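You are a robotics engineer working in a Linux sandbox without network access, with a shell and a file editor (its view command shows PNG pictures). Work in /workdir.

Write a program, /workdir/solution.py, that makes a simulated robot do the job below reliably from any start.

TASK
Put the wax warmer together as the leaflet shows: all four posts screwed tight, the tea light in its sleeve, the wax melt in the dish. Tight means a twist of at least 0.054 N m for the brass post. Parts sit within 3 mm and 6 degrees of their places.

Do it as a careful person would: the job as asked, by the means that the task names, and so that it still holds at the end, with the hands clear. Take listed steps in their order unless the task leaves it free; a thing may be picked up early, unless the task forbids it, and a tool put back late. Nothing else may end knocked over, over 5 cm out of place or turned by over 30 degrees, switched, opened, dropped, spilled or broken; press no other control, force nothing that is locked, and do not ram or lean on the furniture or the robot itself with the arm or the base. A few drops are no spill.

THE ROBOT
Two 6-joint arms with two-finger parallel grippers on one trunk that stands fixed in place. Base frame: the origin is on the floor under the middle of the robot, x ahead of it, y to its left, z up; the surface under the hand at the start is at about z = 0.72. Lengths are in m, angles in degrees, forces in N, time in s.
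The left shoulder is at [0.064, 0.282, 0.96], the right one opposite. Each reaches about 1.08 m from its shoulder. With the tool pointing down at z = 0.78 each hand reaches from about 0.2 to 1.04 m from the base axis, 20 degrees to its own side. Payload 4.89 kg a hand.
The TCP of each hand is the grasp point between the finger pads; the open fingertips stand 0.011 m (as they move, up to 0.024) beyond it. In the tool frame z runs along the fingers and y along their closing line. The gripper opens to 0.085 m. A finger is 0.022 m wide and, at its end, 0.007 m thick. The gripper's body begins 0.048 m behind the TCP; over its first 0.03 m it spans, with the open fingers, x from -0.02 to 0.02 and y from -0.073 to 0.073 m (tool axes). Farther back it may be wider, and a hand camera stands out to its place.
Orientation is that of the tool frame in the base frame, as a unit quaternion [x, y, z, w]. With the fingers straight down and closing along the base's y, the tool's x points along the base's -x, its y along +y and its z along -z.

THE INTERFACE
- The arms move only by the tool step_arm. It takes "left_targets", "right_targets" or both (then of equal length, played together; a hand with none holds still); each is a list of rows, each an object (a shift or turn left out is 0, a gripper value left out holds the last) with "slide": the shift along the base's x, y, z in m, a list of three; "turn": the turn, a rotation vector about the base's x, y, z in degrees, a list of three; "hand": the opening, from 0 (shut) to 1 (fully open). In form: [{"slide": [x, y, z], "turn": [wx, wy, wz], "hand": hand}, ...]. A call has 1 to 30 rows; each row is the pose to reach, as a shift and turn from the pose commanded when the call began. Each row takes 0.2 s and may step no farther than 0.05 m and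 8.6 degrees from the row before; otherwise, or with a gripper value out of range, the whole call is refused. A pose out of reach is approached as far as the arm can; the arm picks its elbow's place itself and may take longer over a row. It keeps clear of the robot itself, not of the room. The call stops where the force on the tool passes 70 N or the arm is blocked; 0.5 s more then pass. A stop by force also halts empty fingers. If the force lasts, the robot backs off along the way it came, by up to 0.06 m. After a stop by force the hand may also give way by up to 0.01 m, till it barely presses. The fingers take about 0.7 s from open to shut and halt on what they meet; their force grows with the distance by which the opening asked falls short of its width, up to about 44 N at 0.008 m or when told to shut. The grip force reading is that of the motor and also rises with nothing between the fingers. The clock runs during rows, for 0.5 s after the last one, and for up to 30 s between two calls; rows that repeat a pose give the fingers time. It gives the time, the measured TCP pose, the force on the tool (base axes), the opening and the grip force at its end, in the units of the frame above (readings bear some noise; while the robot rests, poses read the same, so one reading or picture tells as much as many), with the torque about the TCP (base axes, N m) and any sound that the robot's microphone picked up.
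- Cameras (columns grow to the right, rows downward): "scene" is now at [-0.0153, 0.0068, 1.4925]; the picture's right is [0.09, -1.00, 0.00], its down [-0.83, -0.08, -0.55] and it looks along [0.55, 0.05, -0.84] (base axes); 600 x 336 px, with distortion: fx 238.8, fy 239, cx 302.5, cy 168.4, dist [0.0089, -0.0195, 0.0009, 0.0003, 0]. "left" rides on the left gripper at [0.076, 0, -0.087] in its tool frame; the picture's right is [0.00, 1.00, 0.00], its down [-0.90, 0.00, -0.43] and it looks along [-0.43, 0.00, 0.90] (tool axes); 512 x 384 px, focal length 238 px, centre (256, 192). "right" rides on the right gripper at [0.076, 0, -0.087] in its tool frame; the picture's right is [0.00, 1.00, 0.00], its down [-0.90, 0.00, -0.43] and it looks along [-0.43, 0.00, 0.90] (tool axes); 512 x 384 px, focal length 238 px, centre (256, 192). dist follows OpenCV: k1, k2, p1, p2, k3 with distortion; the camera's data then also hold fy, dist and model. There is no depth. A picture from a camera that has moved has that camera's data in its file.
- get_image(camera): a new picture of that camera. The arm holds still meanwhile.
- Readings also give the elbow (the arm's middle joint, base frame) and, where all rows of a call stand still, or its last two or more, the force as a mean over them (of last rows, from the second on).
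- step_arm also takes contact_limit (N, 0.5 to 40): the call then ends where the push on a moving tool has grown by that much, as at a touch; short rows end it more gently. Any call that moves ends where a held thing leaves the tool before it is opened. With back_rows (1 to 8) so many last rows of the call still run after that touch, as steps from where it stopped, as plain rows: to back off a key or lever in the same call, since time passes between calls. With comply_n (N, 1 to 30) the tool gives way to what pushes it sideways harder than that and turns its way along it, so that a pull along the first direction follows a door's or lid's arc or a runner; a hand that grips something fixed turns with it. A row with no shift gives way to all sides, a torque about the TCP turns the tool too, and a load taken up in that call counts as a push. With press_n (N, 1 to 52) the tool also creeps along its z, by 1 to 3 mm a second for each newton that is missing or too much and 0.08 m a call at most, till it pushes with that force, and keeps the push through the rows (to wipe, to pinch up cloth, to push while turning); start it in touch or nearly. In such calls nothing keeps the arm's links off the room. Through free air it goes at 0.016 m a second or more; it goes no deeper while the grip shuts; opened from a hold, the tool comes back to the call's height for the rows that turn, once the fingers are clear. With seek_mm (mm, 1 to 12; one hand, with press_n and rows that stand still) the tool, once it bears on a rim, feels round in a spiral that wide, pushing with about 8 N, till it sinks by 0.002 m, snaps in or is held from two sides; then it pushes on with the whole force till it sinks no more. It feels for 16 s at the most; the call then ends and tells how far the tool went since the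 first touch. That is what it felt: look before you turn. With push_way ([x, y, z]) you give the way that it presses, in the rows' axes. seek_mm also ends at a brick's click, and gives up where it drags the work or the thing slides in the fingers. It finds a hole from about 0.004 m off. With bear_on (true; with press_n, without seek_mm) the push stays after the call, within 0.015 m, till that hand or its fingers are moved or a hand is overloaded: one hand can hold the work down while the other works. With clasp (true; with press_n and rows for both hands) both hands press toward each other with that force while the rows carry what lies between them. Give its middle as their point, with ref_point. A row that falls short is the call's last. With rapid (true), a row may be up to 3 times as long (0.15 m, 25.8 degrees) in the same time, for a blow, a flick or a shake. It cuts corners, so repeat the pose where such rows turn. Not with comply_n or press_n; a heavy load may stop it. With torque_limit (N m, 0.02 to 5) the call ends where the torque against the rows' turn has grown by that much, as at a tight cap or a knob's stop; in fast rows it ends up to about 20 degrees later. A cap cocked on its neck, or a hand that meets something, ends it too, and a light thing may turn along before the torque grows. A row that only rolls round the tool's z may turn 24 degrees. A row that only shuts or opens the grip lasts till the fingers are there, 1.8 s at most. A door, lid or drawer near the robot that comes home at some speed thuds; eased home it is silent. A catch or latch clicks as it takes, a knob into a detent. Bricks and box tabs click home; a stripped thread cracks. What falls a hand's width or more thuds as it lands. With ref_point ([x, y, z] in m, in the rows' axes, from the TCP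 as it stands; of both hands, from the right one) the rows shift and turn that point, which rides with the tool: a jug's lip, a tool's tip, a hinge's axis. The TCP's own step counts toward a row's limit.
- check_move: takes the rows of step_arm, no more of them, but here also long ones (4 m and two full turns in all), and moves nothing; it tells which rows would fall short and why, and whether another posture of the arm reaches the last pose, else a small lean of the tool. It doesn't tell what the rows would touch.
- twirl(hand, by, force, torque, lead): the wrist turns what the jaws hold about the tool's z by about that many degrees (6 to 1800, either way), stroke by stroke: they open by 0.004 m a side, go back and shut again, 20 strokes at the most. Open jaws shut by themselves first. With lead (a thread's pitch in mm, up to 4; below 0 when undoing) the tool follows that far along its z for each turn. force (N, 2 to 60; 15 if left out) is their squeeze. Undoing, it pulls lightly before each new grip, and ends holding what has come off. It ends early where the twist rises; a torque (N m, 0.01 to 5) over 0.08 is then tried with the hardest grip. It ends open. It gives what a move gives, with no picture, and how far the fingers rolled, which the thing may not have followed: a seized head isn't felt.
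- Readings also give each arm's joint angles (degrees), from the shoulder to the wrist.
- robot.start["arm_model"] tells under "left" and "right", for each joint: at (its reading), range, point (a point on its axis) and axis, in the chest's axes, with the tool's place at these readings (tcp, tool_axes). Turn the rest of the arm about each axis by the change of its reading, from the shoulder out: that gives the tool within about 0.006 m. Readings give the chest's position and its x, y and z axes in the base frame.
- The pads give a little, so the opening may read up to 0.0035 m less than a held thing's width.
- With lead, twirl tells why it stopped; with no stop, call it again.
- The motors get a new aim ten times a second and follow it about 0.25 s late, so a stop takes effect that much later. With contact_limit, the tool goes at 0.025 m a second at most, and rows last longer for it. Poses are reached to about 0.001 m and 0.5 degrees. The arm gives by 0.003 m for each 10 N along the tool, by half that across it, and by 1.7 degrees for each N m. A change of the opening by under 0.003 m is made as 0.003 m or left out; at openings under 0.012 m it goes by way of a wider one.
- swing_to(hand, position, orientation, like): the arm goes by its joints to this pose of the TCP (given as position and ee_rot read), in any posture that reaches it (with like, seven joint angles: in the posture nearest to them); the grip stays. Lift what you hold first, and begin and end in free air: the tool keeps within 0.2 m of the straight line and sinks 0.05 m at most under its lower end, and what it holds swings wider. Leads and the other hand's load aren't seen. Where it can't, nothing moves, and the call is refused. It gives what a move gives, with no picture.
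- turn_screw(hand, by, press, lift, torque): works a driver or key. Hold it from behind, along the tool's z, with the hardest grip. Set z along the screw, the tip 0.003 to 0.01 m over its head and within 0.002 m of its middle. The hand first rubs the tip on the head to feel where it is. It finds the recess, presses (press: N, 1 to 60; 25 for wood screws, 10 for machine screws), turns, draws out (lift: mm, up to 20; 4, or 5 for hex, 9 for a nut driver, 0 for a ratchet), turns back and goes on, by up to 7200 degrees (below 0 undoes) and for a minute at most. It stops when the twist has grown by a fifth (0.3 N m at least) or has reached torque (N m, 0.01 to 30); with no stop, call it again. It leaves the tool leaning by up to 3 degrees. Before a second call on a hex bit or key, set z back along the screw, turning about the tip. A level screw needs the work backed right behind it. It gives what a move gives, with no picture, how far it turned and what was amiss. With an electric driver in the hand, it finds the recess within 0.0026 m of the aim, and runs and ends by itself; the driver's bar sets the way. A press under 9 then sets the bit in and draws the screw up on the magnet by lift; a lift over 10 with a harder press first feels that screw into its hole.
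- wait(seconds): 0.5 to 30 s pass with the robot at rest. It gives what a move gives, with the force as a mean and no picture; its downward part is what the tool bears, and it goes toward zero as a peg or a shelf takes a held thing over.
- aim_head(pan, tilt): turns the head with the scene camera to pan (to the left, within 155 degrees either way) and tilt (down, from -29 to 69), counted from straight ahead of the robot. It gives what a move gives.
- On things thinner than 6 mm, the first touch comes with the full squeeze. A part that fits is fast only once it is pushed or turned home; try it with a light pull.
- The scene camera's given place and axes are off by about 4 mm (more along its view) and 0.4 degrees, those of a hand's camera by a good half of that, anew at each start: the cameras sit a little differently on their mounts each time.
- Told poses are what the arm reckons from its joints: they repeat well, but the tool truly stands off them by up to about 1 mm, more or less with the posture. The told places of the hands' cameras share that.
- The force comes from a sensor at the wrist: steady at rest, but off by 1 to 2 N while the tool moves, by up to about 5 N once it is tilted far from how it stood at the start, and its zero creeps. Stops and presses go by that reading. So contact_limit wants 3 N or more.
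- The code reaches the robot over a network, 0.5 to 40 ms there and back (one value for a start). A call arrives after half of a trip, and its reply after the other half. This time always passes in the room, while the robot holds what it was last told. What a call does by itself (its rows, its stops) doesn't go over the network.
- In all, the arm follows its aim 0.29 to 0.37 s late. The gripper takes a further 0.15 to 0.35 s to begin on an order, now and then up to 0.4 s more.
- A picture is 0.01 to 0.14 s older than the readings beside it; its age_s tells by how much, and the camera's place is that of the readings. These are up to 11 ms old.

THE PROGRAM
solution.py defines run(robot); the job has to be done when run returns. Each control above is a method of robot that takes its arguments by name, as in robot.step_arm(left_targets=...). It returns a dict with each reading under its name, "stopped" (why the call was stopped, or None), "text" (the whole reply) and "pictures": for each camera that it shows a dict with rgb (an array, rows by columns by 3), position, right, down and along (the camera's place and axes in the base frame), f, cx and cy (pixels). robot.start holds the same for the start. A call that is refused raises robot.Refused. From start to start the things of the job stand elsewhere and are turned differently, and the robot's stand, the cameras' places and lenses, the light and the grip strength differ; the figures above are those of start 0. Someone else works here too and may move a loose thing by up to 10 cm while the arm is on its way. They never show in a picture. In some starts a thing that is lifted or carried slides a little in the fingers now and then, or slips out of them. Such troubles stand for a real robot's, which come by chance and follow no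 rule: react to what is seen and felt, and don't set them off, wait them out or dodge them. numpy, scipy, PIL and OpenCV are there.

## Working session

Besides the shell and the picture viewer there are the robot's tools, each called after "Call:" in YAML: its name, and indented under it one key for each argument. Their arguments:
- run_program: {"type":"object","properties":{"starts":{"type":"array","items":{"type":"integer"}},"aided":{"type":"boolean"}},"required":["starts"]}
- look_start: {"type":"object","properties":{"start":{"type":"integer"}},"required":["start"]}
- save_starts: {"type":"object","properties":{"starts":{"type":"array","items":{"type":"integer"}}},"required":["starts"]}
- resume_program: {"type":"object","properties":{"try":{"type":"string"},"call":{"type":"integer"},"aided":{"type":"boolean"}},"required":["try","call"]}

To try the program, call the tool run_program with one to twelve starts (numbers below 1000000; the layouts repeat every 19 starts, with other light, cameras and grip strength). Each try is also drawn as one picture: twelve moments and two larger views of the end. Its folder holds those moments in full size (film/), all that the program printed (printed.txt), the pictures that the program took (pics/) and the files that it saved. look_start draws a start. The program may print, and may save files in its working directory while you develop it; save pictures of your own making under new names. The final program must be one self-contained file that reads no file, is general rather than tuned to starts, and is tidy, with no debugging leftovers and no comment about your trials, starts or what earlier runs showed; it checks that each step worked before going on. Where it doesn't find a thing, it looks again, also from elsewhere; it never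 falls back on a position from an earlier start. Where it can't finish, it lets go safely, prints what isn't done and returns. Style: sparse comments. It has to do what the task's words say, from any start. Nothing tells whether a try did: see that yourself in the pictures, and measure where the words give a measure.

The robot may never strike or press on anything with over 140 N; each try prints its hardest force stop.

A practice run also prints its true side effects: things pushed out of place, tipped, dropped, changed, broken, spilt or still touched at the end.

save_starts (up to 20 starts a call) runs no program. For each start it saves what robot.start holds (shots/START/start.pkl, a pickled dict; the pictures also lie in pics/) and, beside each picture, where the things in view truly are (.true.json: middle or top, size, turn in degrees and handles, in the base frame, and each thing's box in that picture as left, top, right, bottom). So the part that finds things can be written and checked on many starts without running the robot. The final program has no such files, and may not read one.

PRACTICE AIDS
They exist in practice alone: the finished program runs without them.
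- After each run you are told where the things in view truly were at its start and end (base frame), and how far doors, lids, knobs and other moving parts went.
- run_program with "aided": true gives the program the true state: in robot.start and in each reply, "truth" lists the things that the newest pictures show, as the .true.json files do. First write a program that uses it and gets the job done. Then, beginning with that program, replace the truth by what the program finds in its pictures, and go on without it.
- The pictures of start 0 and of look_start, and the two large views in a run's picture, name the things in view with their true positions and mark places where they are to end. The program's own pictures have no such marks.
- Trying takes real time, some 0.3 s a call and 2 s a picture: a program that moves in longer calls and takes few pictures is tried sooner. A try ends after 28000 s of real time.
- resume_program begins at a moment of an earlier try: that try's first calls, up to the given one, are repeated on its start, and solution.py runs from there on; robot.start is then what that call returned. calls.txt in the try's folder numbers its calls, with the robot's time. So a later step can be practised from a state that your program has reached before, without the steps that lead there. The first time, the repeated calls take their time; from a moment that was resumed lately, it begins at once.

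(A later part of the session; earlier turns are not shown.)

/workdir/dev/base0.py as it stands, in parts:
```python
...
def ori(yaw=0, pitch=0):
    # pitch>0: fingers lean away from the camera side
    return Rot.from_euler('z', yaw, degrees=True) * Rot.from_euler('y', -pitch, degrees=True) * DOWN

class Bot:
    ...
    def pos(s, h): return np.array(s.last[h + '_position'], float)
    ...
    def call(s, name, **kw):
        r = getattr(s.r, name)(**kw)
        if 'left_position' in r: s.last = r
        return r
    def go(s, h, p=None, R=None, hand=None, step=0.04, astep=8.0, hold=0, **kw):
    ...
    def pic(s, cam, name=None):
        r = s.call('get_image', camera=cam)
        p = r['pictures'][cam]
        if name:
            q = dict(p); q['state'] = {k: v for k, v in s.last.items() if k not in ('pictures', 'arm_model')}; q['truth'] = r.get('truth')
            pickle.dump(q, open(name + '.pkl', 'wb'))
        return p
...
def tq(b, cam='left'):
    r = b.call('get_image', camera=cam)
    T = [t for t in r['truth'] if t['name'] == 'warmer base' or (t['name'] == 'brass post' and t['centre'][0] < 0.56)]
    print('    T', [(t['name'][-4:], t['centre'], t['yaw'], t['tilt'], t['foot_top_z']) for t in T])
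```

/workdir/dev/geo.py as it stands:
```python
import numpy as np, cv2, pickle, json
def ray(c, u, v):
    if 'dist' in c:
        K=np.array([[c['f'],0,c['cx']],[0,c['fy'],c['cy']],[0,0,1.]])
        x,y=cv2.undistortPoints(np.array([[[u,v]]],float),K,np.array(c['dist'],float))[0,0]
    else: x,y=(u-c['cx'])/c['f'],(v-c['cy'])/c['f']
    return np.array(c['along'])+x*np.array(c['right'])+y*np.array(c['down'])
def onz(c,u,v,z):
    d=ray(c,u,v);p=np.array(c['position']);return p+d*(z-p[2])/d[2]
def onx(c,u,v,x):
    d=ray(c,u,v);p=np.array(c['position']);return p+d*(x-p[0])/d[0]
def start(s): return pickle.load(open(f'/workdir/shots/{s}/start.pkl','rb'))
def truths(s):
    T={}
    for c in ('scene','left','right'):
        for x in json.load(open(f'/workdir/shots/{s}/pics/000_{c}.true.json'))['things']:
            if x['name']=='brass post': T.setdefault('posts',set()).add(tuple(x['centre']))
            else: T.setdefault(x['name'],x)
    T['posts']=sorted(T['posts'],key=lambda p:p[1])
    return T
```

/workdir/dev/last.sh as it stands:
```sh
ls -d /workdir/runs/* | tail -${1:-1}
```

View /workdir/pics/a.png

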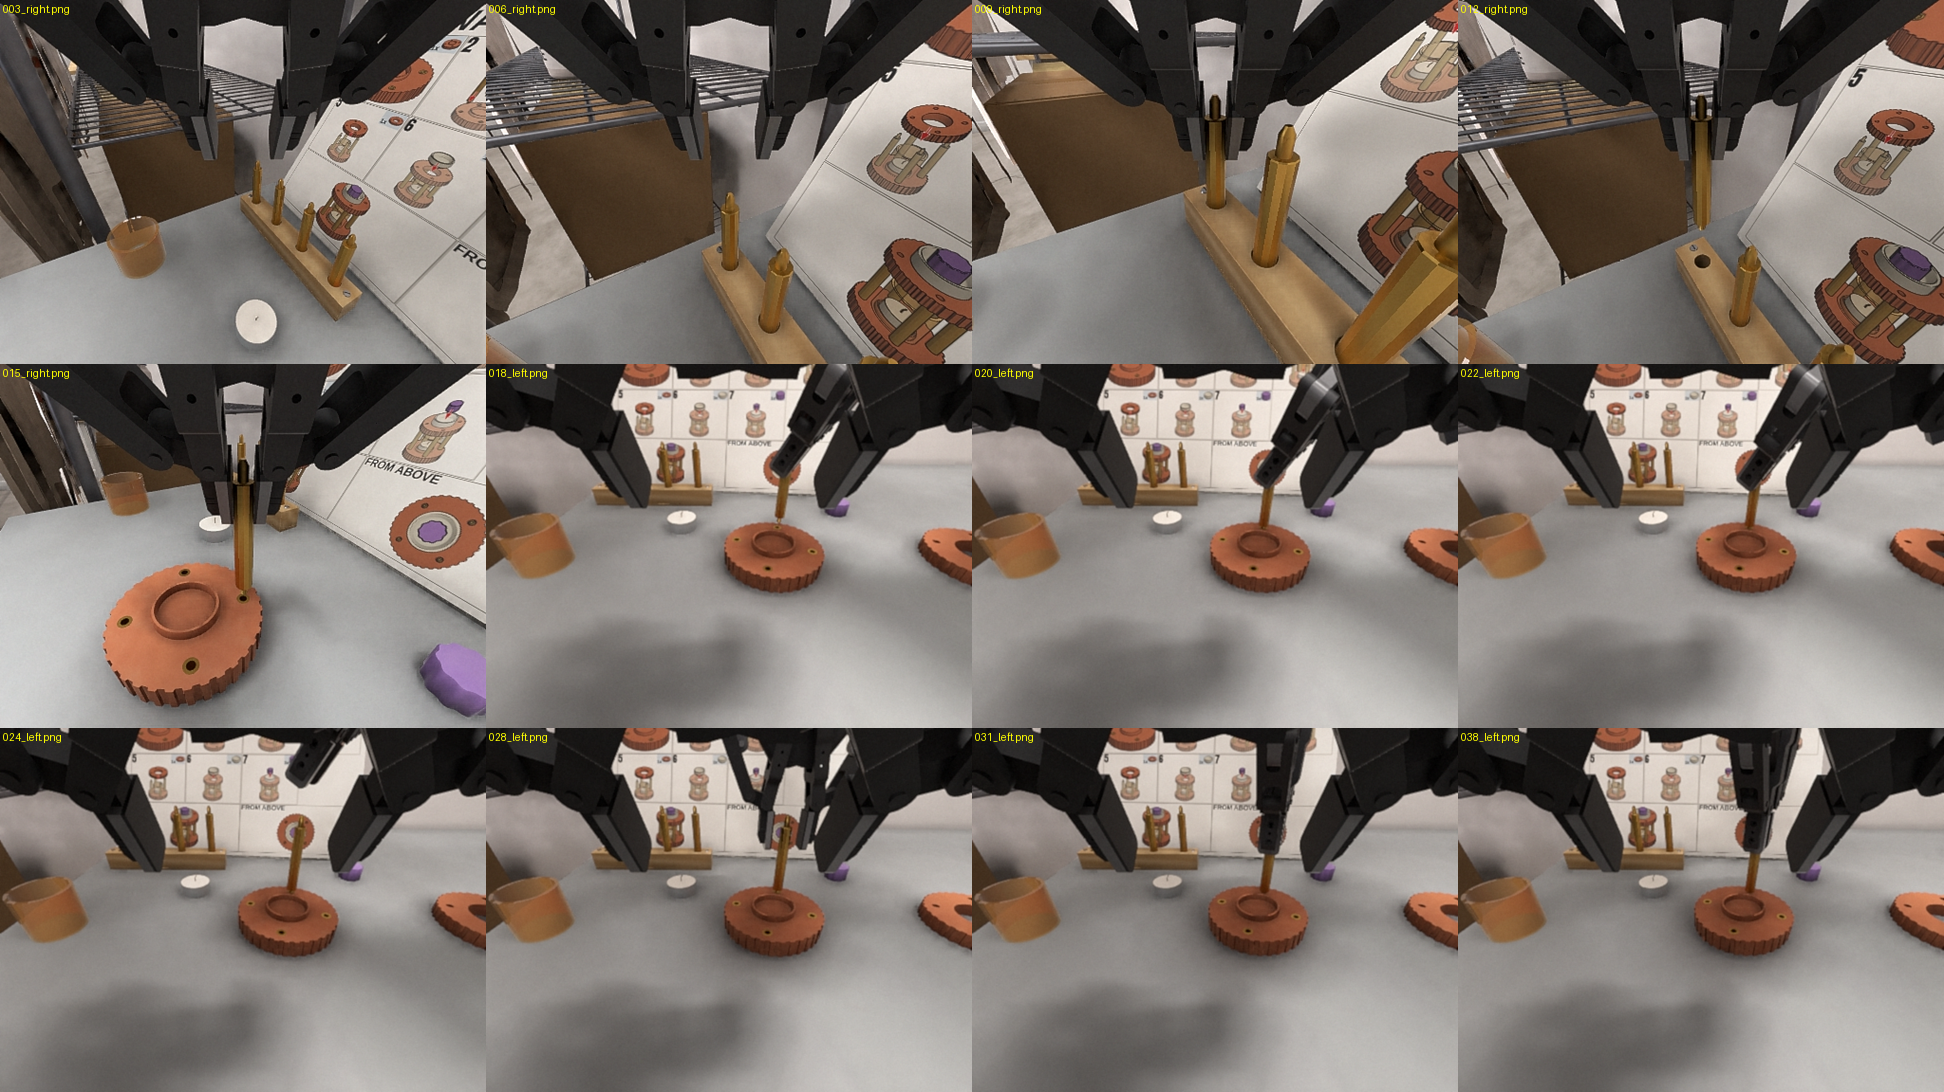

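```bash
cd /workdir; grep -n twirl runs/004_start0/calls.txt; grep twirl runs/004_start0/printed.txt | cut -c250-; cat >> dev/base0.py <<'E'
def mini(r, h='right', tag=''):
    R = Rot.from_quat(r[h + '_ee_rot']); x = -R.apply([1, 0, 0])
    extra = [l for l in r['text'].split('\n') if not any(l.startswith(k) for k in ('t:', 'chest', 'head', 'left_', 'right_', h + ' joints', 'mean', h + ' mean'))]
    print(tag, 't%.0f' % r['t'], r[h + '_position'], 'yaw %.1f' % np.degrees(np.arctan2(x[1], x[0])), 'F', r[h + '_ft_force'], 'M', r[h + '_moment'], 'w', r[h + '_gripper_width'], r[h + '_finger_force'], extra)
E
cat > dev/e4.py <<'E'
def run(robot):
    b = Bot(robot)
    mini(b.go('right', None, ori(60)))
    b.call('step_arm', right_targets=[dict(hand=0)])
    mini(b.call('step_arm', right_targets=[dict()] * 5, press_n=20), tag='press')
    for i in range(30):
        r = b.call('step_arm', right_targets=[dict(turn=[0, 0, -4])] * 3, press_n=20)
        mini(r, tag='roll %d' % i)
        if i % 3 == 2: tq(b)
E
cat dev/base0.py dev/e4.py > solution.py
```

```text
25:25 91.4 s twirl
| strokes: 7
```

Call:
resume_program:
  try: "004_start0"
  call: 25
  aided: true

```text
start 0: the program ran to its end; ended at 139 s after 43 calls; force stops 0; side effects: ww post1 is still touched; picture: runs/005_start0/film.png
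truly, at the start (base frame, m): warmer base middle [0.434, 0.095, 0.733], turned -151.0 degrees; tea light middle [0.506, 0.206, 0.728], turned -92.0 degrees; amber glass sleeve middle [0.428, 0.34, 0.743], turned 150.0 degrees; top ring middle [0.433, -0.129, 0.727], turned 106.0 degrees; melt dish middle [0.465, -0.252, 0.732], turned 168.0 degrees; wax melt middle [0.554, -0.022, 0.73], turned -80.0 degrees; brass post middle [0.59, 0.337, 0.769], turned -90.0 degrees; brass post middle [0.59, 0.289, 0.769], turned -90.0 degrees; brass post middle [0.59, 0.241, 0.769], turned -90.0 degrees; brass post middle [0.59, 0.193, 0.769], turned -90.0 degrees; wax warmer leaflet middle [0.724, 0.145, 0.848], turned -94.0 degrees; address label middle [0.568, -0.415, 0.795], turned -90.0 degrees; wax melt box middle [0.375, -0.335, 0.736], turned -88.0 degrees; label feeder middle [0.606, -0.415, 0.757], turned -90.0 degrees; cedar candle tin middle [0.46, -0.41, 0.741], turned -90.0 degrees; pigment jar middle [0.53, 0.703, 0.884], turned -90.0 degrees
truly, at the end (base frame, m): warmer base middle [0.436, 0.098, 0.733], turned -155.0 degrees; tea light middle [0.506, 0.206, 0.728], turned -92.0 degrees; amber glass sleeve middle [0.428, 0.34, 0.743], turned 150.0 degrees; top ring middle [0.433, -0.129, 0.727], turned 106.0 degrees; melt dish middle [0.465, -0.252, 0.732], turned 168.0 degrees; wax melt middle [0.554, -0.022, 0.73], turned -80.0 degrees; brass post middle [0.474, 0.084, 0.778], turned -140.0 degrees; brass post middle [0.59, 0.289, 0.769], turned -90.0 degrees; brass post middle [0.59, 0.241, 0.769], turned -90.0 degrees; brass post middle [0.59, 0.193, 0.769], turned -90.0 degrees; wax warmer leaflet middle [0.724, 0.145, 0.848], turned -94.0 degrees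; wax melt box middle [0.375, -0.335, 0.736], turned -88.0 degrees
 M [-0.19, -0.06, -0.03] w 0.012 43.3 []
roll 14 t119 [0.4736, 0.0837, 0.8154] yaw 0.2 F [-1.5, -1.2, 19.4] M [-0.15, -0.06, 0.01] w 0.012 43.9 []
    T [('base', [0.436, 0.098, 0.733], -155.0, 0, [0.72, 0.746]), ('post', [0.473, 0.084, 0.779], -80.0, 0, [0.733, 0.824])]
roll 15 t120 [0.4737, 0.0837, 0.8154] yaw -3.9 F [-1.2, -1.6, 19.7] M [-0.14, -0.05, -0.03] w 0.012 44.1 []
roll 16 t122 [0.4737, 0.0837, 0.8153] yaw -8.0 F [-1.0, -1.1, 19.0] M [-0.21, 0.02, 0.0] w 0.012 44.1 []
roll 17 t123 [0.4737, 0.0837, 0.8153] yaw -11.8 F [-0.7, -1.2, 20.1] M [-0.18, 0.02, -0.02] w 0.012 43.3 []
    T [('base', [0.436, 0.098, 0.733], -155.0, 0, [0.72, 0.746]), ('post', [0.474, 0.084, 0.779], -92.0, 0, [0.733, 0.824])]
roll 18 t124 [0.474, 0.0834, 0.8151] yaw -15.9 F [-1.0, -1.3, 20.2] M [-0.18, 0.0, 0.01] w 0.012 43.3 []
roll 19 t126 [0.4738, 0.0836, 0.8151] yaw -19.8 F [-0.6, -4.5, 20.2] M [-0.08, 0.23, -0.03] w 0.012 44.2 []
roll 20 t127 [0.4738, 0.0834, 0.815] yaw -23.9 F [-0.7, -1.4, 19.4] M [-0.1, 0.16, -0.01] w 0.012 43.7 []
    T [('base', [0.436, 0.098, 0.733], -155.0, 0, [0.72, 0.746]), ('post', [0.474, 0.084, 0.778], -104.0, 0, [0.733, 0.824])]
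roll 21 t128 [0.474, 0.0836, 0.815] yaw -27.7 F [-1.1, -4.0, 19.6] M [-0.18, -0.03, -0.01] w 0.012 44.0 []
roll 22 t129 [0.474, 0.0835, 0.815] yaw -31.8 F [-1.6, -1.8, 19.9] M [-0.11, -0.11, -0.01] w 0.012 44.0 []
roll 23 t131 [0.4739, 0.0834, 0.815] yaw -35.6 F [-1.0, -1.4, 20.3] M [-0.11, 0.13, 0.0] w 0.012 43.8 []
    T [('base', [0.436, 0.098, 0.733], -155.0, 0, [0.72, 0.746]), ('post', [0.474, 0.084, 0.778], -116.0, 0, [0.733, 0.824])]
roll 24 t132 [0.474, 0.0835, 0.815] yaw -39.9 F [-1.5, -1.1, 20.1] M [-0.23, -0.07, -0.02] w 0.012 43.8 []
roll 25 t133 [0.4739, 0.0834, 0.8149] yaw -43.7 F [-1.1, -1.3, 20.6] M [-0.13, 0.08, 0.0] w 0.012 43.6 []
roll 26 t135 [0.4739, 0.0835, 0.8149] yaw -47.9 F [-1.1, -1.7, 19.6] M [-0.09, 0.11, 0.0] w 0.012 43.9 []
    T [('base', [0.436, 0.098, 0.733], -155.0, 0, [0.72, 0.746]), ('post', [0.474, 0.084, 0.778], -128.0, 0, [0.733, 0.824])]
roll 27 t136 [0.4739, 0.0836, 0.8149] yaw -52.0 F [-0.8, -4.7, 20.5] M [-0.06, 0.18, 0.0] w 0.012 43.9 []
roll 28 t137 [0.4738, 0.0835, 0.8149] yaw -55.5 F [-0.3, -1.4, 20.4] M [-0.12, 0.22, -0.02] w 0.012 44.3 []
roll 29 t139 [0.474, 0.0835, 0.8148] yaw -59.8 F [-0.5, -2.1, 19.8] M [-0.07, 0.06, -0.03] w 0.012 43.4 []
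    T [('base', [0.436, 0.098, 0.733], -155.0, 0, [0.72, 0.746]), ('post', [0.474, 0.084, 0.778], -140.0, 0, [0.733, 0.824])]
```

```bash
cd /workdir; D=$(sh dev/last.sh); cut -c1-260 $D/printed.txt
```

```text
 t96 [0.4728, 0.0828, 0.8157] yaw 60.1 F [0.4, -0.3, 0.6] M [0.06, 0.03, -0.01] w 0.0188 0.1 []
press t100 [0.4731, 0.0828, 0.8156] yaw 60.1 F [-0.2, -3.4, 18.2] M [-0.11, 0.2, 0.0] w 0.012 43.7 []
roll 0 t101 [0.4732, 0.0828, 0.8156] yaw 56.3 F [0.1, -3.0, 19.3] M [-0.18, 0.24, -0.01] w 0.012 43.7 []
roll 1 t102 [0.4732, 0.0829, 0.8155] yaw 52.1 F [-0.9, -3.9, 20.5] M [-0.1, 0.14, -0.02] w 0.012 43.4 []
roll 2 t103 [0.4734, 0.083, 0.8155] yaw 48.3 F [-1.1, -4.2, 20.1] M [-0.1, 0.0, -0.01] w 0.012 43.8 []
    T [('base', [0.436, 0.097, 0.733], -155.0, 0, [0.72, 0.746]), ('post', [0.473, 0.083, 0.779], -32.0, 0, [0.733, 0.824])]
roll 3 t105 [0.4733, 0.083, 0.8155] yaw 44.1 F [-0.6, -2.7, 18.9] M [-0.22, 0.07, -0.01] w 0.012 43.8 []
roll 4 t106 [0.4732, 0.0834, 0.8156] yaw 40.3 F [-0.7, -3.8, 21.0] M [-0.12, 0.02, 0.0] w 0.012 43.9 []
roll 5 t107 [0.4732, 0.0835, 0.8155] yaw 36.4 F [-0.3, -3.7, 18.3] M [-0.08, 0.09, 0.01] w 0.012 44.1 []
    T [('base', [0.436, 0.097, 0.733], -155.0, 0, [0.72, 0.746]), ('post', [0.473, 0.083, 0.779], -44.0, 0, [0.733, 0.824])]
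roll 6 t109 [0.4731, 0.0835, 0.8155] yaw 32.0 F [-0.7, -2.1, 18.7] M [-0.31, 0.05, 0.0] w 0.012 43.9 []
roll 7 t110 [0.4733, 0.0836, 0.8155] yaw 28.4 F [-0.7, -3.2, 17.5] M [-0.1, -0.11, -0.01] w 0.012 43.9 []
roll 8 t111 [0.4734, 0.0836, 0.8155] yaw 24.1 F [0.1, -3.0, 17.5] M [-0.16, -0.04, -0.01] w 0.012 43.7 []
    T [('base', [0.436, 0.097, 0.733], -155.0, 0, [0.72, 0.746]), ('post', [0.473, 0.084, 0.779], -56.0, 0, [0.733, 0.824])]
roll 9 t112 [0.4734, 0.0837, 0.8155] yaw 20.0 F [-1.0, -3.8, 19.5] M [-0.13, -0.09, 0.02] w 0.012 43.5 []
roll 10 t114 [0.4734, 0.0837, 0.8155] yaw 16.2 F [-1.3, -4.1, 17.8] M [-0.09, -0.12, -0.01] w 0.012 44.5 []
roll 11 t115 [0.4735, 0.0838, 0.8154] yaw 12.1 F [-0.6, -4.1, 19.8] M [-0.17, 0.04, -0.01] w 0.012 44.0 []
    T [('base', [0.436, 0.097, 0.733], -155.0, 0, [0.72, 0.746]), ('post', [0.473, 0.084, 0.779], -68.0, 0, [0.733, 0.824])]
roll 12 t116 [0.4735, 0.0838, 0.8154] yaw 8.3 F [-0.9, -3.9, 20.5] M [-0.15, 0.04, -0.01] w 0.012 43.2 []
roll 13 t118 [0.4736, 0.0837, 0.8154] yaw 4.1 F [-1.5, -1.2, 19.5] M [-0.19, -0.06, -0.03] w 0.012 43.3 []
roll 14 t119 [0.4736, 0.0837, 0.8154] yaw 0.2 F [-1.5, -1.2, 19.4] M [-0.15, -0.06, 0.01] w 0.012 43.9 []
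    T [('base', [0.436, 0.098, 0.733], -155.0, 0, [0.72, 0.746]), ('post', [0.473, 0.084, 0.779], -80.0, 0, [0.733, 0.824])]
roll 15 t120 [0.4737, 0.0837, 0.8154] yaw -3.9 F [-1.2, -1.6, 19.7] M [-0.14, -0.05, -0.03] w 0.012 44.1 []
roll 16 t122 [0.4737, 0.0837, 0.8153] yaw -8.0 F [-1.0, -1.1, 19.0] M [-0.21, 0.02, 0.0] w 0.012 44.1 []
roll 17 t123 [0.4737, 0.0837, 0.8153] yaw -11.8 F [-0.7, -1.2, 20.1] M [-0.18, 0.02, -0.02] w 0.012 43.3 []
    T [('base', [0.436, 0.098, 0.733], -155.0, 0, [0.72, 0.746]), ('post', [0.474, 0.084, 0.779], -92.0, 0, [0.733, 0.824])]
roll 18 t124 [0.474, 0.0834, 0.8151] yaw -15.9 F [-1.0, -1.3, 20.2] M [-0.18, 0.0, 0.01] w 0.012 43.3 []
roll 19 t126 [0.4738, 0.0836, 0.8151] yaw -19.8 F [-0.6, -4.5, 20.2] M [-0.08, 0.23, -0.03] w 0.012 44.2 []
roll 20 t127 [0.4738, 0.0834, 0.815] yaw -23.9 F [-0.7, -1.4, 19.4] M [-0.1, 0.16, -0.01] w 0.012 43.7 []
    T [('base', [0.436, 0.098, 0.733], -155.0, 0, [0.72, 0.746]), ('post', [0.474, 0.084, 0.778], -104.0, 0, [0.733, 0.824])]
roll 21 t128 [0.474, 0.0836, 0.815] yaw -27.7 F [-1.1, -4.0, 19.6] M [-0.18, -0.03, -0.01] w 0.012 44.0 []
roll 22 t129 [0.474, 0.0835, 0.815] yaw -31.8 F [-1.6, -1.8, 19.9] M [-0.11, -0.11, -0.01] w 0.012 44.0 []
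roll 23 t131 [0.4739, 0.0834, 0.815] yaw -35.6 F [-1.0, -1.4, 20.3] M [-0.11, 0.13, 0.0] w 0.012 43.8 []
    T [('base', [0.436, 0.098, 0.733], -155.0, 0, [0.72, 0.746]), ('post', [0.474, 0.084, 0.778], -116.0, 0, [0.733, 0.824])]
roll 24 t132 [0.474, 0.0835, 0.815] yaw -39.9 F [-1.5, -1.1, 20.1] M [-0.23, -0.07, -0.02] w 0.012 43.8 []
roll 25 t133 [0.4739, 0.0834, 0.8149] yaw -43.7 F [-1.1, -1.3, 20.6] M [-0.13, 0.08, 0.0] w 0.012 43.6 []
roll 26 t135 [0.4739, 0.0835, 0.8149] yaw -47.9 F [-1.1, -1.7, 19.6] M [-0.09, 0.11, 0.0] w 0.012 43.9 []
    T [('base', [0.436, 0.098, 0.733], -155.0, 0, [0.72, 0.746]), ('post', [0.474, 0.084, 0.778], -128.0, 0, [0.733, 0.824])]
roll 27 t136 [0.4739, 0.0836, 0.8149] yaw -52.0 F [-0.8, -4.7, 20.5] M [-0.06, 0.18, 0.0] w 0.012 43.9 []
roll 28 t137 [0.4738, 0.0835, 0.8149] yaw -55.5 F [-0.3, -1.4, 20.4] M [-0.12, 0.22, -0.02] w 0.012 44.3 []
roll 29 t139 [0.474, 0.0835, 0.8148] yaw -59.8 F [-0.5, -2.1, 19.8] M [-0.07, 0.06, -0.03] w 0.012 43.4 []
    T [('base', [0.436, 0.098, 0.733], -155.0, 0, [0.72, 0.746]), ('post', [0.474, 0.084, 0.778], -140.0, 0, [0.733, 0.824])]
```

```bash
cd /workdir; cat > dev/e4.py <<'E'
def run(robot):
    b = Bot(robot)
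    b.go('right', None, ori(150))
    b.call('step_arm', right_targets=[dict(hand=0)])
    b.call('step_arm', right_targets=[dict()] * 5, press_n=15)
    r = b.call('step_arm', right_targets=[dict(turn=[0, 0, -8 * (i + 1)]) for i in range(30)], press_n=15, torque_limit=0.1)
    mini(r); tq(b)
    b.call('step_arm', right_targets=[dict(hand=0.25)])
    b.go('right', None, ori(30)); b.go('right', None, ori(150))
    b.call('step_arm', right_targets=[dict(hand=0)])
    b.call('step_arm', right_targets=[dict()] * 5, press_n=25)
    out = []
    for i in range(50):
        r = b.call('step_arm', right_targets=[dict(turn=[0, 0, -5])] * 3, press_n=25)
        out.append(r['right_moment'][2])
        if 'sound' in r['text'] or 'crack' in r['text'] or r['stopped']: mini(r, tag=str(i))
        if i % 5 == 4: print(out); out = []; tq(b)
E
cat dev/base0.py dev/e4.py > solution.py
```

```text
(no output)
```

Call:
resume_program:
  try: "004_start0"
  call: 25
  aided: true

```text
start 0: the program ran to its end; ended at 176 s after 70 calls; force stops 0; side effects: ww post1 is still touched; picture: runs/006_start0/film.png
truly, at the start (base frame, m): warmer base middle [0.434, 0.095, 0.733], turned -151.0 degrees; tea light middle [0.506, 0.206, 0.728], turned -92.0 degrees; amber glass sleeve middle [0.428, 0.34, 0.743], turned 150.0 degrees; top ring middle [0.433, -0.129, 0.727], turned 106.0 degrees; melt dish middle [0.465, -0.252, 0.732], turned 168.0 degrees; wax melt middle [0.554, -0.022, 0.73], turned -80.0 degrees; brass post middle [0.59, 0.337, 0.769], turned -90.0 degrees; brass post middle [0.59, 0.289, 0.769], turned -90.0 degrees; brass post middle [0.59, 0.241, 0.769], turned -90.0 degrees; brass post middle [0.59, 0.193, 0.769], turned -90.0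 degrees; wax warmer leaflet middle [0.724, 0.145, 0.848], turned -94.0 degrees; address label middle [0.568, -0.415, 0.795], turned -90.0 degrees; wax melt box middle [0.375, -0.335, 0.736], turned -88.0 degrees; label feeder middle [0.606, -0.415, 0.757], turned -90.0 degrees; cedar candle tin middle [0.46, -0.41, 0.741], turned -90.0 degrees; pigment jar middle [0.53, 0.703, 0.884], turned -90.0 degrees
truly, at the end (base frame, m): warmer base middle [0.437, 0.098, 0.733], turned -155.0 degrees; tea light middle [0.506, 0.206, 0.728], turned -92.0 degrees; amber glass sleeve middle [0.428, 0.34, 0.743], turned 150.0 degrees; top ring middle [0.433, -0.129, 0.727], turned 106.0 degrees; melt dish middle [0.465, -0.252, 0.732], turned 168.0 degrees; wax melt middle [0.554, -0.022, 0.73], turned -80.0 degrees; brass post middle [0.475, 0.084, 0.778], turned 90.0 degrees; brass post middle [0.59, 0.289, 0.769], turned -90.0 degrees; brass post middle [0.59, 0.241, 0.769], turned -90.0 degrees; brass post middle [0.59, 0.193, 0.769], turned -90.0 degrees; wax warmer leaflet middle [0.724, 0.145, 0.848], turned -94.0 degrees; wax melt box middle [0.375, -0.335, 0.736], turned -88.0 degrees
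 t97 [0.4735, 0.0821, 0.8159] yaw -136.6 F [-4.8, 0.4, 14.6] M [-0.17, 0.18, -0.03] w 0.012 44.0 ['right hand out of reach, approached as far as the arm can: row 1 (row 1: joint 6 at its end (1 is at the shoulder); short by 0.0 m and 7.0 degrees)']
    T [('base', [0.436, 0.097, 0.733], -156.0, 0, [0.72, 0.746]), ('post', [0.473, 0.083, 0.779], -21.0, 0, [0.733, 0.824])]
[-0.01, -0.01, -0.02, 0.0, 0.02]
    T [('base', [0.436, 0.097, 0.733], -155.0, 0, [0.72, 0.746]), ('post', [0.474, 0.083, 0.779], -46.0, 0, [0.733, 0.824])]
[0.0, 0.0, 0.0, -0.01, -0.02]
    T [('base', [0.436, 0.097, 0.733], -155.0, 0, [0.72, 0.746]), ('post', [0.474, 0.083, 0.779], -70.0, 0, [0.733, 0.824])]
[0.0, -0.01, 0.01, 0.0, -0.02]
    T [('base', [0.437, 0.097, 0.733], -155.0, 0, [0.72, 0.746]), ('post', [0.474, 0.084, 0.779], -95.0, 0, [0.733, 0.824])]
[-0.02, -0.01, -0.01, 0.0, -0.01]
    T [('base', [0.437, 0.097, 0.733], -155.0, 0, [0.72, 0.746]), ('post', [0.474, 0.084, 0.778], -120.0, 0, [0.733, 0.824])]
[0.0, -0.02, -0.02, -0.01, -0.04]
    T [('base', [0.437, 0.097, 0.733], -155.0, 0, [0.72, 0.746]), ('post', [0.475, 0.084, 0.778], -145.0, 0, [0.733, 0.824])]
[-0.03, -0.03, -0.01, 0.02, -0.02]
    T [('base', [0.437, 0.097, 0.733], -155.0, 0, [0.72, 0.746]), ('post', [0.475, 0.084, 0.778], -170.0, 0, [0.733, 0.824])]
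[0.0, -0.02, 0.0, -0.01, -0.02]
    T [('base', [0.437, 0.098, 0.733], -155.0, 0, [0.72, 0.746]), ('post', [0.475, 0.084, 0.778], 165.0, 0, [0.733, 0.824])]
[0.0, -0.02, -0.03, -0.03, 0.0]
    T [('base', [0.437, 0.098, 0.733], -155.0, 0, [0.72, 0.746]), ('post', [0.475, 0.084, 0.778], 140.0, 0, [0.733, 0.824])]
[-0.02, 0.0, -0.03, -0.01, 0.0]
    T [('base', [0.437, 0.098, 0.733], -155.0, 0, [0.72, 0.746]), ('post', [0.475, 0.084, 0.778], 115.0, 0, [0.733, 0.824])]
[-0.02, 0.0, -0.01, -0.01, -0.01]
    T [('base', [0.437, 0.098, 0.733], -155.0, 0, [0.72, 0.746]), ('post', [0.475, 0.084, 0.778], 90.0, 0, [0.733, 0.824])]
```

```bash
cd /workdir; tail -1 runs/006_start0/calls.txt; cat > dev/e4.py <<'E'
def run(robot):
    b = Bot(robot)
    b.call('step_arm', right_targets=[dict(hand=0.25)])
    b.go('right', None, ori(30)); b.go('right', None, ori(160))
    b.call('step_arm', right_targets=[dict(hand=0)])
    b.call('step_arm', right_targets=[dict()] * 5, press_n=25)
    r = b.call('step_arm', right_targets=[dict(turn=[0, 0, -5 * (i + 1)]) for i in range(16)], press_n=25, torque_limit=0.1)
    mini(r); tq(b)
    out = []
    for i in range(50):
        r = b.call('step_arm', right_targets=[dict(turn=[0, 0, -4])] * 3, press_n=25)
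        out.append(r['right_moment'][2])
        if 'sound' in r['text'] or 'crack' in r['text'] or r['stopped']: mini(r, tag=str(i))
        if i % 5 == 4: print(out, end=''); out = []; tq(b)
E
cat dev/base0.py dev/e4.py > solution.py
```

```text
95 175.9 s get_image
```

Call:
resume_program:
  try: "006_start0"
  call: 95
  aided: true

```text
start 0: the program ran to its end; ended at 258 s after 67 calls; force stops 0; side effects: ww post1 is still touched; picture: runs/007_start0/film.png
truly, at the start (base frame, m): warmer base middle [0.434, 0.095, 0.733], turned -151.0 degrees; tea light middle [0.506, 0.206, 0.728], turned -92.0 degrees; amber glass sleeve middle [0.428, 0.34, 0.743], turned 150.0 degrees; top ring middle [0.433, -0.129, 0.727], turned 106.0 degrees; melt dish middle [0.465, -0.252, 0.732], turned 168.0 degrees; wax melt middle [0.554, -0.022, 0.73], turned -80.0 degrees; brass post middle [0.59, 0.337, 0.769], turned -90.0 degrees; brass post middle [0.59, 0.289, 0.769], turned -90.0 degrees; brass post middle [0.59, 0.241, 0.769], turned -90.0 degrees; brass post middle [0.59, 0.193, 0.769], turned -90.0 degrees; wax warmer leaflet middle [0.724, 0.145, 0.848], turned -94.0 degrees; address label middle [0.568, -0.415, 0.795], turned -90.0 degrees; wax melt box middle [0.375, -0.335, 0.736], turned -88.0 degrees; label feeder middle [0.606, -0.415, 0.757], turned -90.0 degrees; cedar candle tin middle [0.46, -0.41, 0.741], turned -90.0 degrees; pigment jar middle [0.53, 0.703, 0.884], turned -90.0 degrees
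truly, at the end (base frame, m): warmer base middle [0.438, 0.098, 0.733], turned -156.0 degrees; tea light middle [0.506, 0.206, 0.728], turned -92.0 degrees; amber glass sleeve middle [0.428, 0.34, 0.743], turned 150.0 degrees; top ring middle [0.433, -0.129, 0.727], turned 106.0 degrees; melt dish middle [0.465, -0.252, 0.732], turned 168.0 degrees; wax melt middle [0.554, -0.022, 0.73], turned -80.0 degrees; brass post middle [0.475, 0.084, 0.778], turned -96.0 degrees; brass post middle [0.59, 0.289, 0.769], turned -90.0 degrees; brass post middle [0.59, 0.241, 0.769], turned -90.0 degrees; brass post middle [0.59, 0.193, 0.769], turned -90.0 degrees; wax warmer leaflet middle [0.724, 0.145, 0.848], turned -94.0 degrees; wax melt box middle [0.375, -0.335, 0.736], turned -88.0 degrees
 t193 [0.4749, 0.0832, 0.7965] yaw 80.1 F [1.8, -0.2, 22.3] M [-0.03, 0.02, -0.01] w 0.012 44.2 []
    T [('base', [0.437, 0.097, 0.733], -156.0, 0, [0.72, 0.746]), ('post', [0.475, 0.083, 0.778], 10.0, 0, [0.732, 0.823])]
[-0.02, 0.0, 0.0, -0.03, -0.01]    T [('base', [0.437, 0.097, 0.733], -156.0, 0, [0.72, 0.746]), ('post', [0.475, 0.083, 0.778], -10.0, 0, [0.732, 0.823])]
[0.0, 0.0, 0.0, -0.03, -0.01]    T [('base', [0.437, 0.097, 0.733], -156.0, 0, [0.72, 0.746]), ('post', [0.475, 0.083, 0.778], -29.0, 0, [0.732, 0.823])]
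[-0.01, -0.01, 0.0, 0.01, 0.02]    T [('base', [0.437, 0.097, 0.733], -156.0, 0, [0.72, 0.746]), ('post', [0.475, 0.083, 0.778], -49.0, 0, [0.732, 0.823])]
[-0.01, -0.01, -0.01, -0.01, 0.0]    T [('base', [0.437, 0.097, 0.733], -156.0, 0, [0.72, 0.746]), ('post', [0.475, 0.083, 0.778], -68.0, 0, [0.732, 0.823])]
[0.01, 0.04, 0.06, 0.05, 0.09]    T [('base', [0.437, 0.098, 0.733], -156.0, 0, [0.72, 0.746]), ('post', [0.475, 0.083, 0.778], -87.0, 0, [0.732, 0.823])]
[0.07, 0.05, 0.08, 0.1, 0.08]    T [('base', [0.437, 0.098, 0.733], -156.0, 0, [0.72, 0.746]), ('post', [0.475, 0.084, 0.778], -95.0, 0, [0.732, 0.823])]
[0.06, 0.06, 0.11, 0.1, 0.06]    T [('base', [0.437, 0.098, 0.733], -156.0, 0, [0.72, 0.746]), ('post', [0.475, 0.084, 0.778], -95.0, 0, [0.732, 0.823])]
[0.07, 0.05, 0.12, 0.08, 0.02]    T [('base', [0.437, 0.098, 0.733], -156.0, 0, [0.72, 0.746]), ('post', [0.475, 0.084, 0.778], -96.0, 0, [0.732, 0.823])]
[0.06, 0.1, 0.13, 0.04, 0.05]    T [('base', [0.438, 0.098, 0.733], -156.0, 0, [0.72, 0.746]), ('post', [0.475, 0.084, 0.778], -96.0, 0, [0.732, 0.823])]
[0.1, 0.1, 0.06, 0.06, 0.08]    T [('base', [0.438, 0.098, 0.733], -156.0, 0, [0.72, 0.746]), ('post', [0.475, 0.084, 0.778], -96.0, 0, [0.732, 0.823])]
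```

```bash
cd /workdir; cat > dev/e4.py <<'E'
def run(robot):
    b = Bot(robot)
    for press in (0, 4, 8, 12, 16):
        b.call('step_arm', right_targets=[dict(hand=0.25)])
        b.go('right', [*b.pos('right')[:2], 0.812], ori(60), hold=2)
        z0 = np.mean([b.call('wait', seconds=0.5)['right_moment'][2] for _ in range(5)])
        b.call('step_arm', right_targets=[dict(hand=0)])
        kw = dict(press_n=press) if press else {}
        out = []
        for i in range(10):
            r = b.call('step_arm', right_targets=[dict(turn=[0, 0, 4])] * 2, **kw)
            out.append(r['right_moment'][2])
        print('press', press, 'zero %.3f' % z0, 'undo', out, end=''); tq(b)
        out = []
        for i in range(20):
            r = b.call('step_arm', right_targets=[dict(turn=[0, 0, -4])] * 2, **kw)
            out.append(r['right_moment'][2])
        print('   do', out, r['right_position'], r['right_ft_force'], end=''); tq(b)
E
cat dev/base0.py dev/e4.py > solution.py
```

```text
(no output)
```

Call:
resume_program:
  try: "007_start0"
  call: 138
  aided: true

```text
start 0: the program ran to its end; ended at 450 s after 200 calls; force stops 0; side effects: ww post1 is still touched; picture: runs/008_start0/film.png
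truly, at the start (base frame, m): warmer base middle [0.434, 0.095, 0.733], turned -151.0 degrees; tea light middle [0.506, 0.206, 0.728], turned -92.0 degrees; amber glass sleeve middle [0.428, 0.34, 0.743], turned 150.0 degrees; top ring middle [0.433, -0.129, 0.727], turned 106.0 degrees; melt dish middle [0.465, -0.252, 0.732], turned 168.0 degrees; wax melt middle [0.554, -0.022, 0.73], turned -80.0 degrees; brass post middle [0.59, 0.337, 0.769], turned -90.0 degrees; brass post middle [0.59, 0.289, 0.769], turned -90.0 degrees; brass post middle [0.59, 0.241, 0.769], turned -90.0 degrees; brass post middle [0.59, 0.193, 0.769], turned -90.0 degrees; wax warmer leaflet middle [0.724, 0.145, 0.848], turned -94.0 degrees; address label middle [0.568, -0.415, 0.795], turned -90.0 degrees; wax melt box middle [0.375, -0.335, 0.736], turned -88.0 degrees; label feeder middle [0.606, -0.415, 0.757], turned -90.0 degrees; cedar candle tin middle [0.46, -0.41, 0.741], turned -90.0 degrees; pigment jar middle [0.53, 0.703, 0.884], turned -90.0 degrees
truly, at the end (base frame, m): warmer base middle [0.456, 0.12, 0.733], turned 162.0 degrees; tea light middle [0.506, 0.206, 0.728], turned -92.0 degrees; amber glass sleeve middle [0.428, 0.34, 0.743], turned 150.0 degrees; top ring middle [0.433, -0.129, 0.727], turned 106.0 degrees; melt dish middle [0.465, -0.252, 0.732], turned 168.0 degrees; wax melt middle [0.554, -0.022, 0.73], turned -80.0 degrees; brass post middle [0.475, 0.084, 0.778], turned -137.0 degrees; brass post middle [0.59, 0.289, 0.769], turned -90.0 degrees; brass post middle [0.59, 0.241, 0.769], turned -90.0 degrees; brass post middle [0.59, 0.193, 0.769], turned -90.0 degrees; wax warmer leaflet middle [0.724, 0.145, 0.848], turned -94.0 degrees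; wax melt box middle [0.375, -0.335, 0.736], turned -88.0 degrees
9, -0.05, -0.03, -0.04, -0.03, -0.03]    T [('base', [0.436, 0.098, 0.733], -155.0, 0, [0.72, 0.746]), ('post', [0.473, 0.084, 0.778], -56.0, 0, [0.732, 0.823])]
   do [0.01, 0.0, 0.01, -0.02, 0.02, 0.02, 0.06, 0.06, 0.05, -0.01, 0.09, 0.09, 0.07, 0.03, 0.06, 0.08, 0.08, -0.04, 0.08, 0.11] [0.473, 0.082, 0.8012] [0.5, 0.4, 0.4]    T [('base', [0.454, 0.117, 0.733], 166.0, 0, [0.72, 0.746]), ('post', [0.474, 0.083, 0.778], -133.0, 0, [0.732, 0.823])]
press 4 zero -0.020 undo [-0.11, -0.11, -0.11, -0.09, -0.1, -0.08, -0.06, -0.03, -0.03, -0.06]    T [('base', [0.453, 0.118, 0.733], 166.0, 0, [0.72, 0.746]), ('post', [0.474, 0.084, 0.778], -94.0, 0, [0.732, 0.823])]
   do [-0.01, -0.01, -0.02, 0.03, 0.0, 0.02, 0.06, 0.03, 0.04, 0.06, 0.11, 0.12, 0.13, 0.1, 0.0, 0.12, 0.15, 0.11, 0.1, 0.11] [0.4732, 0.0822, 0.8116] [0.8, 0.4, 3.5]    T [('base', [0.455, 0.118, 0.733], 164.0, 0, [0.72, 0.746]), ('post', [0.474, 0.083, 0.778], -136.0, 0, [0.732, 0.823])]
press 8 zero -0.040 undo [-0.12, -0.1, -0.1, -0.09, -0.06, -0.06, -0.05, -0.03, -0.04, -0.04]    T [('base', [0.455, 0.118, 0.733], 164.0, 0, [0.72, 0.746]), ('post', [0.474, 0.083, 0.778], -96.0, 0, [0.732, 0.823])]
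   do [-0.01, -0.03, -0.01, 0.01, 0.03, 0.06, 0.05, 0.06, 0.06, 0.09, 0.07, 0.14, 0.14, 0.11, 0.09, 0.12, 0.11, 0.14, 0.1, 0.09] [0.4737, 0.0827, 0.8113] [-0.8, 0.7, 8.4]    T [('base', [0.455, 0.118, 0.733], 163.0, 0, [0.72, 0.746]), ('post', [0.474, 0.083, 0.778], -136.0, 0, [0.732, 0.823])]
press 12 zero -0.024 undo [-0.1, -0.11, -0.07, -0.09, -0.04, -0.02, -0.05, -0.02, -0.04, -0.03]    T [('base', [0.455, 0.119, 0.733], 163.0, 0, [0.72, 0.746]), ('post', [0.474, 0.083, 0.778], -97.0, 0, [0.732, 0.823])]
   do [0.0, -0.01, -0.02, 0.01, 0.02, 0.04, 0.06, 0.08, 0.06, 0.09, 0.11, 0.13, 0.15, 0.13, 0.03, 0.1, 0.1, 0.09, 0.06, 0.07] [0.4737, 0.083, 0.8063] [-2.2, 0.4, 10.3]    T [('base', [0.456, 0.119, 0.733], 163.0, 0, [0.72, 0.746]), ('post', [0.474, 0.084, 0.778], -137.0, 0, [0.732, 0.823])]
press 16 zero -0.030 undo [-0.11, -0.14, -0.13, -0.1, -0.09, -0.09, -0.07, -0.03, -0.03, -0.03]    T [('base', [0.456, 0.12, 0.733], 163.0, 0, [0.72, 0.746]), ('post', [0.475, 0.084, 0.778], -105.0, 0, [0.732, 0.823])]
   do [-0.02, -0.01, 0.02, 0.04, 0.04, 0.08, 0.09, 0.07, 0.11, 0.07, 0.07, 0.08, 0.13, 0.11, 0.06, 0.11, 0.13, 0.09, 0.07, 0.09] [0.4739, 0.0839, 0.8029] [-0.7, 0.7, 14.5]    T [('base', [0.456, 0.12, 0.733], 162.0, 0, [0.72, 0.746]), ('post', [0.475, 0.084, 0.778], -137.0, 0, [0.732, 0.823])]
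```

```bash
cd /workdir; cat > dev/e5.py <<'E'
def run(robot):
    b = Bot(robot)
    b.go('left', [0.25, 0.22, 1.05], ori(0))
    b.go('right', [0.50, -0.13, 0.90], ori(0))
    b.go('left', [0.46, 0.07, 0.98], ori(-90, 60), hold=2)
    for k, (yaw, hand) in enumerate([(0, 1), (90, 1), (90, 0.55), (90, 0.14)]):
        b.go('right', [0.46, -0.13, 0.90], ori(yaw), hand=hand, hold=5)
        p = b.pic('left', 'hand%d' % k)
    mini(b.last, 'left')
E
cat dev/base0.py dev/e5.py > solution.py
cat > dev/v5.py <<'E'
from geo import *
import sys,glob
from scipy.spatial.transform import Rotation as Rot
D=sorted(glob.glob('/workdir/runs/*'))[-1]
out=[]
for k in range(4):
    c=pickle.load(open(f'{D}/hand{k}.pkl','rb'));s=c['state']
    R=Rot.from_quat(s['right_ee_rot']).as_matrix();p=np.array(s['right_position'])
    a=np.arange(-.125,.125,.00055);z=np.arange(-.22,.04,.00055)
    A,Z=np.meshgrid(a,z)
    P=p+A[...,None]*R[:,0 if k==0 else 1]+Z[...,None]*R[:,2]-c['position']
    u=c['cx']+c['f']*(P@c['right'])/(P@c['along']);v=c['cy']+c['f']*(P@c['down'])/(P@c['along'])
    im=cv2.remap(c['rgb'],u.astype('f4'),v.astype('f4'),cv2.INTER_CUBIC)
    im=(255*(im/255.)**.55).astype('u1')
    for g in np.arange(-.12,.121,.02):
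        x=int((g+.125)/.00055);cv2.line(im,(x,0),(x,im.shape[0]),(255,0,0) if abs(g)<1e-6 else (0,160,255),1)
    for g in np.arange(-.22,.041,.02):
        y=int((g+.22)/.00055);cv2.line(im,(0,y),(im.shape[1],y),(255,0,0) if abs(g)<1e-6 else (0,160,255),1)
    out.append(im)
cv2.imwrite('/workdir/pics/a.png',np.hstack(out)[...,::-1])
E
```

```text
(no output)
```

Call:
run_program:
  starts: [0]

```text
start 0: the program ran to its end; ended at 17 s after 11 calls; force stops 0; side effects: none; picture: runs/009_start0/film.png
truly, at the start (base frame, m): warmer base middle [0.434, 0.095, 0.733], turned -151.0 degrees; tea light middle [0.506, 0.206, 0.728], turned -92.0 degrees; amber glass sleeve middle [0.428, 0.34, 0.743], turned 150.0 degrees; top ring middle [0.433, -0.129, 0.727], turned 106.0 degrees; melt dish middle [0.465, -0.252, 0.732], turned 168.0 degrees; wax melt middle [0.554, -0.022, 0.73], turned -80.0 degrees; brass post middle [0.59, 0.337, 0.769], turned -90.0 degrees; brass post middle [0.59, 0.289, 0.769], turned -90.0 degrees; brass post middle [0.59, 0.241, 0.769], turned -90.0 degrees; brass post middle [0.59, 0.193, 0.769], turned -90.0 degrees; wax warmer leaflet middle [0.724, 0.145, 0.848], turned -94.0 degrees; address label middle [0.568, -0.415, 0.795], turned -90.0 degrees; wax melt box middle [0.375, -0.335, 0.736], turned -88.0 degrees; label feeder middle [0.606, -0.415, 0.757], turned -90.0 degrees; cedar candle tin middle [0.46, -0.41, 0.741], turned -90.0 degrees; pigment jar middle [0.53, 0.703, 0.884], turned -90.0 degrees
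truly, at the end (base frame, m): warmer base middle [0.434, 0.095, 0.733], turned -151.0 degrees; tea light middle [0.506, 0.206, 0.728], turned -92.0 degrees; amber glass sleeve middle [0.428, 0.34, 0.743], turned 150.0 degrees; top ring middle [0.433, -0.129, 0.727], turned 106.0 degrees; melt dish middle [0.465, -0.252, 0.732], turned 168.0 degrees; wax melt middle [0.554, -0.022, 0.73], turned -80.0 degrees; brass post middle [0.59, 0.337, 0.769], turned -90.0 degrees; wax melt box middle [0.375, -0.335, 0.736], turned -88.0 degrees; cedar candle tin middle [0.46, -0.41, 0.741], turned -90.0 degrees; address label middle [0.568, -0.415, 0.795], turned -90.0 degrees; label feeder middle [0.606, -0.415, 0.757], turned -90.0 degrees; wax warmer leaflet middle [0.724, 0.145, 0.848], turned -94.0 degrees; tea light box middle [0.36, -0.47, 0.738], turned -88.0 degrees; fig candle tin middle [0.46, -0.5, 0.741], turned -90.0 degrees
 t17 [0.4194, 0.084, 0.9903] yaw -71.5 F [-0.5, -1.1, 1.9] M [0.4, -0.01, 0.11] w 0.0851 0.1 ["right joints allow a turn about the tool's z of: [240.0, -100.0]", 'stops so far: 1']
```

```bash
cd /workdir/dev; python3 v5.py
```

```text
(no output)
```

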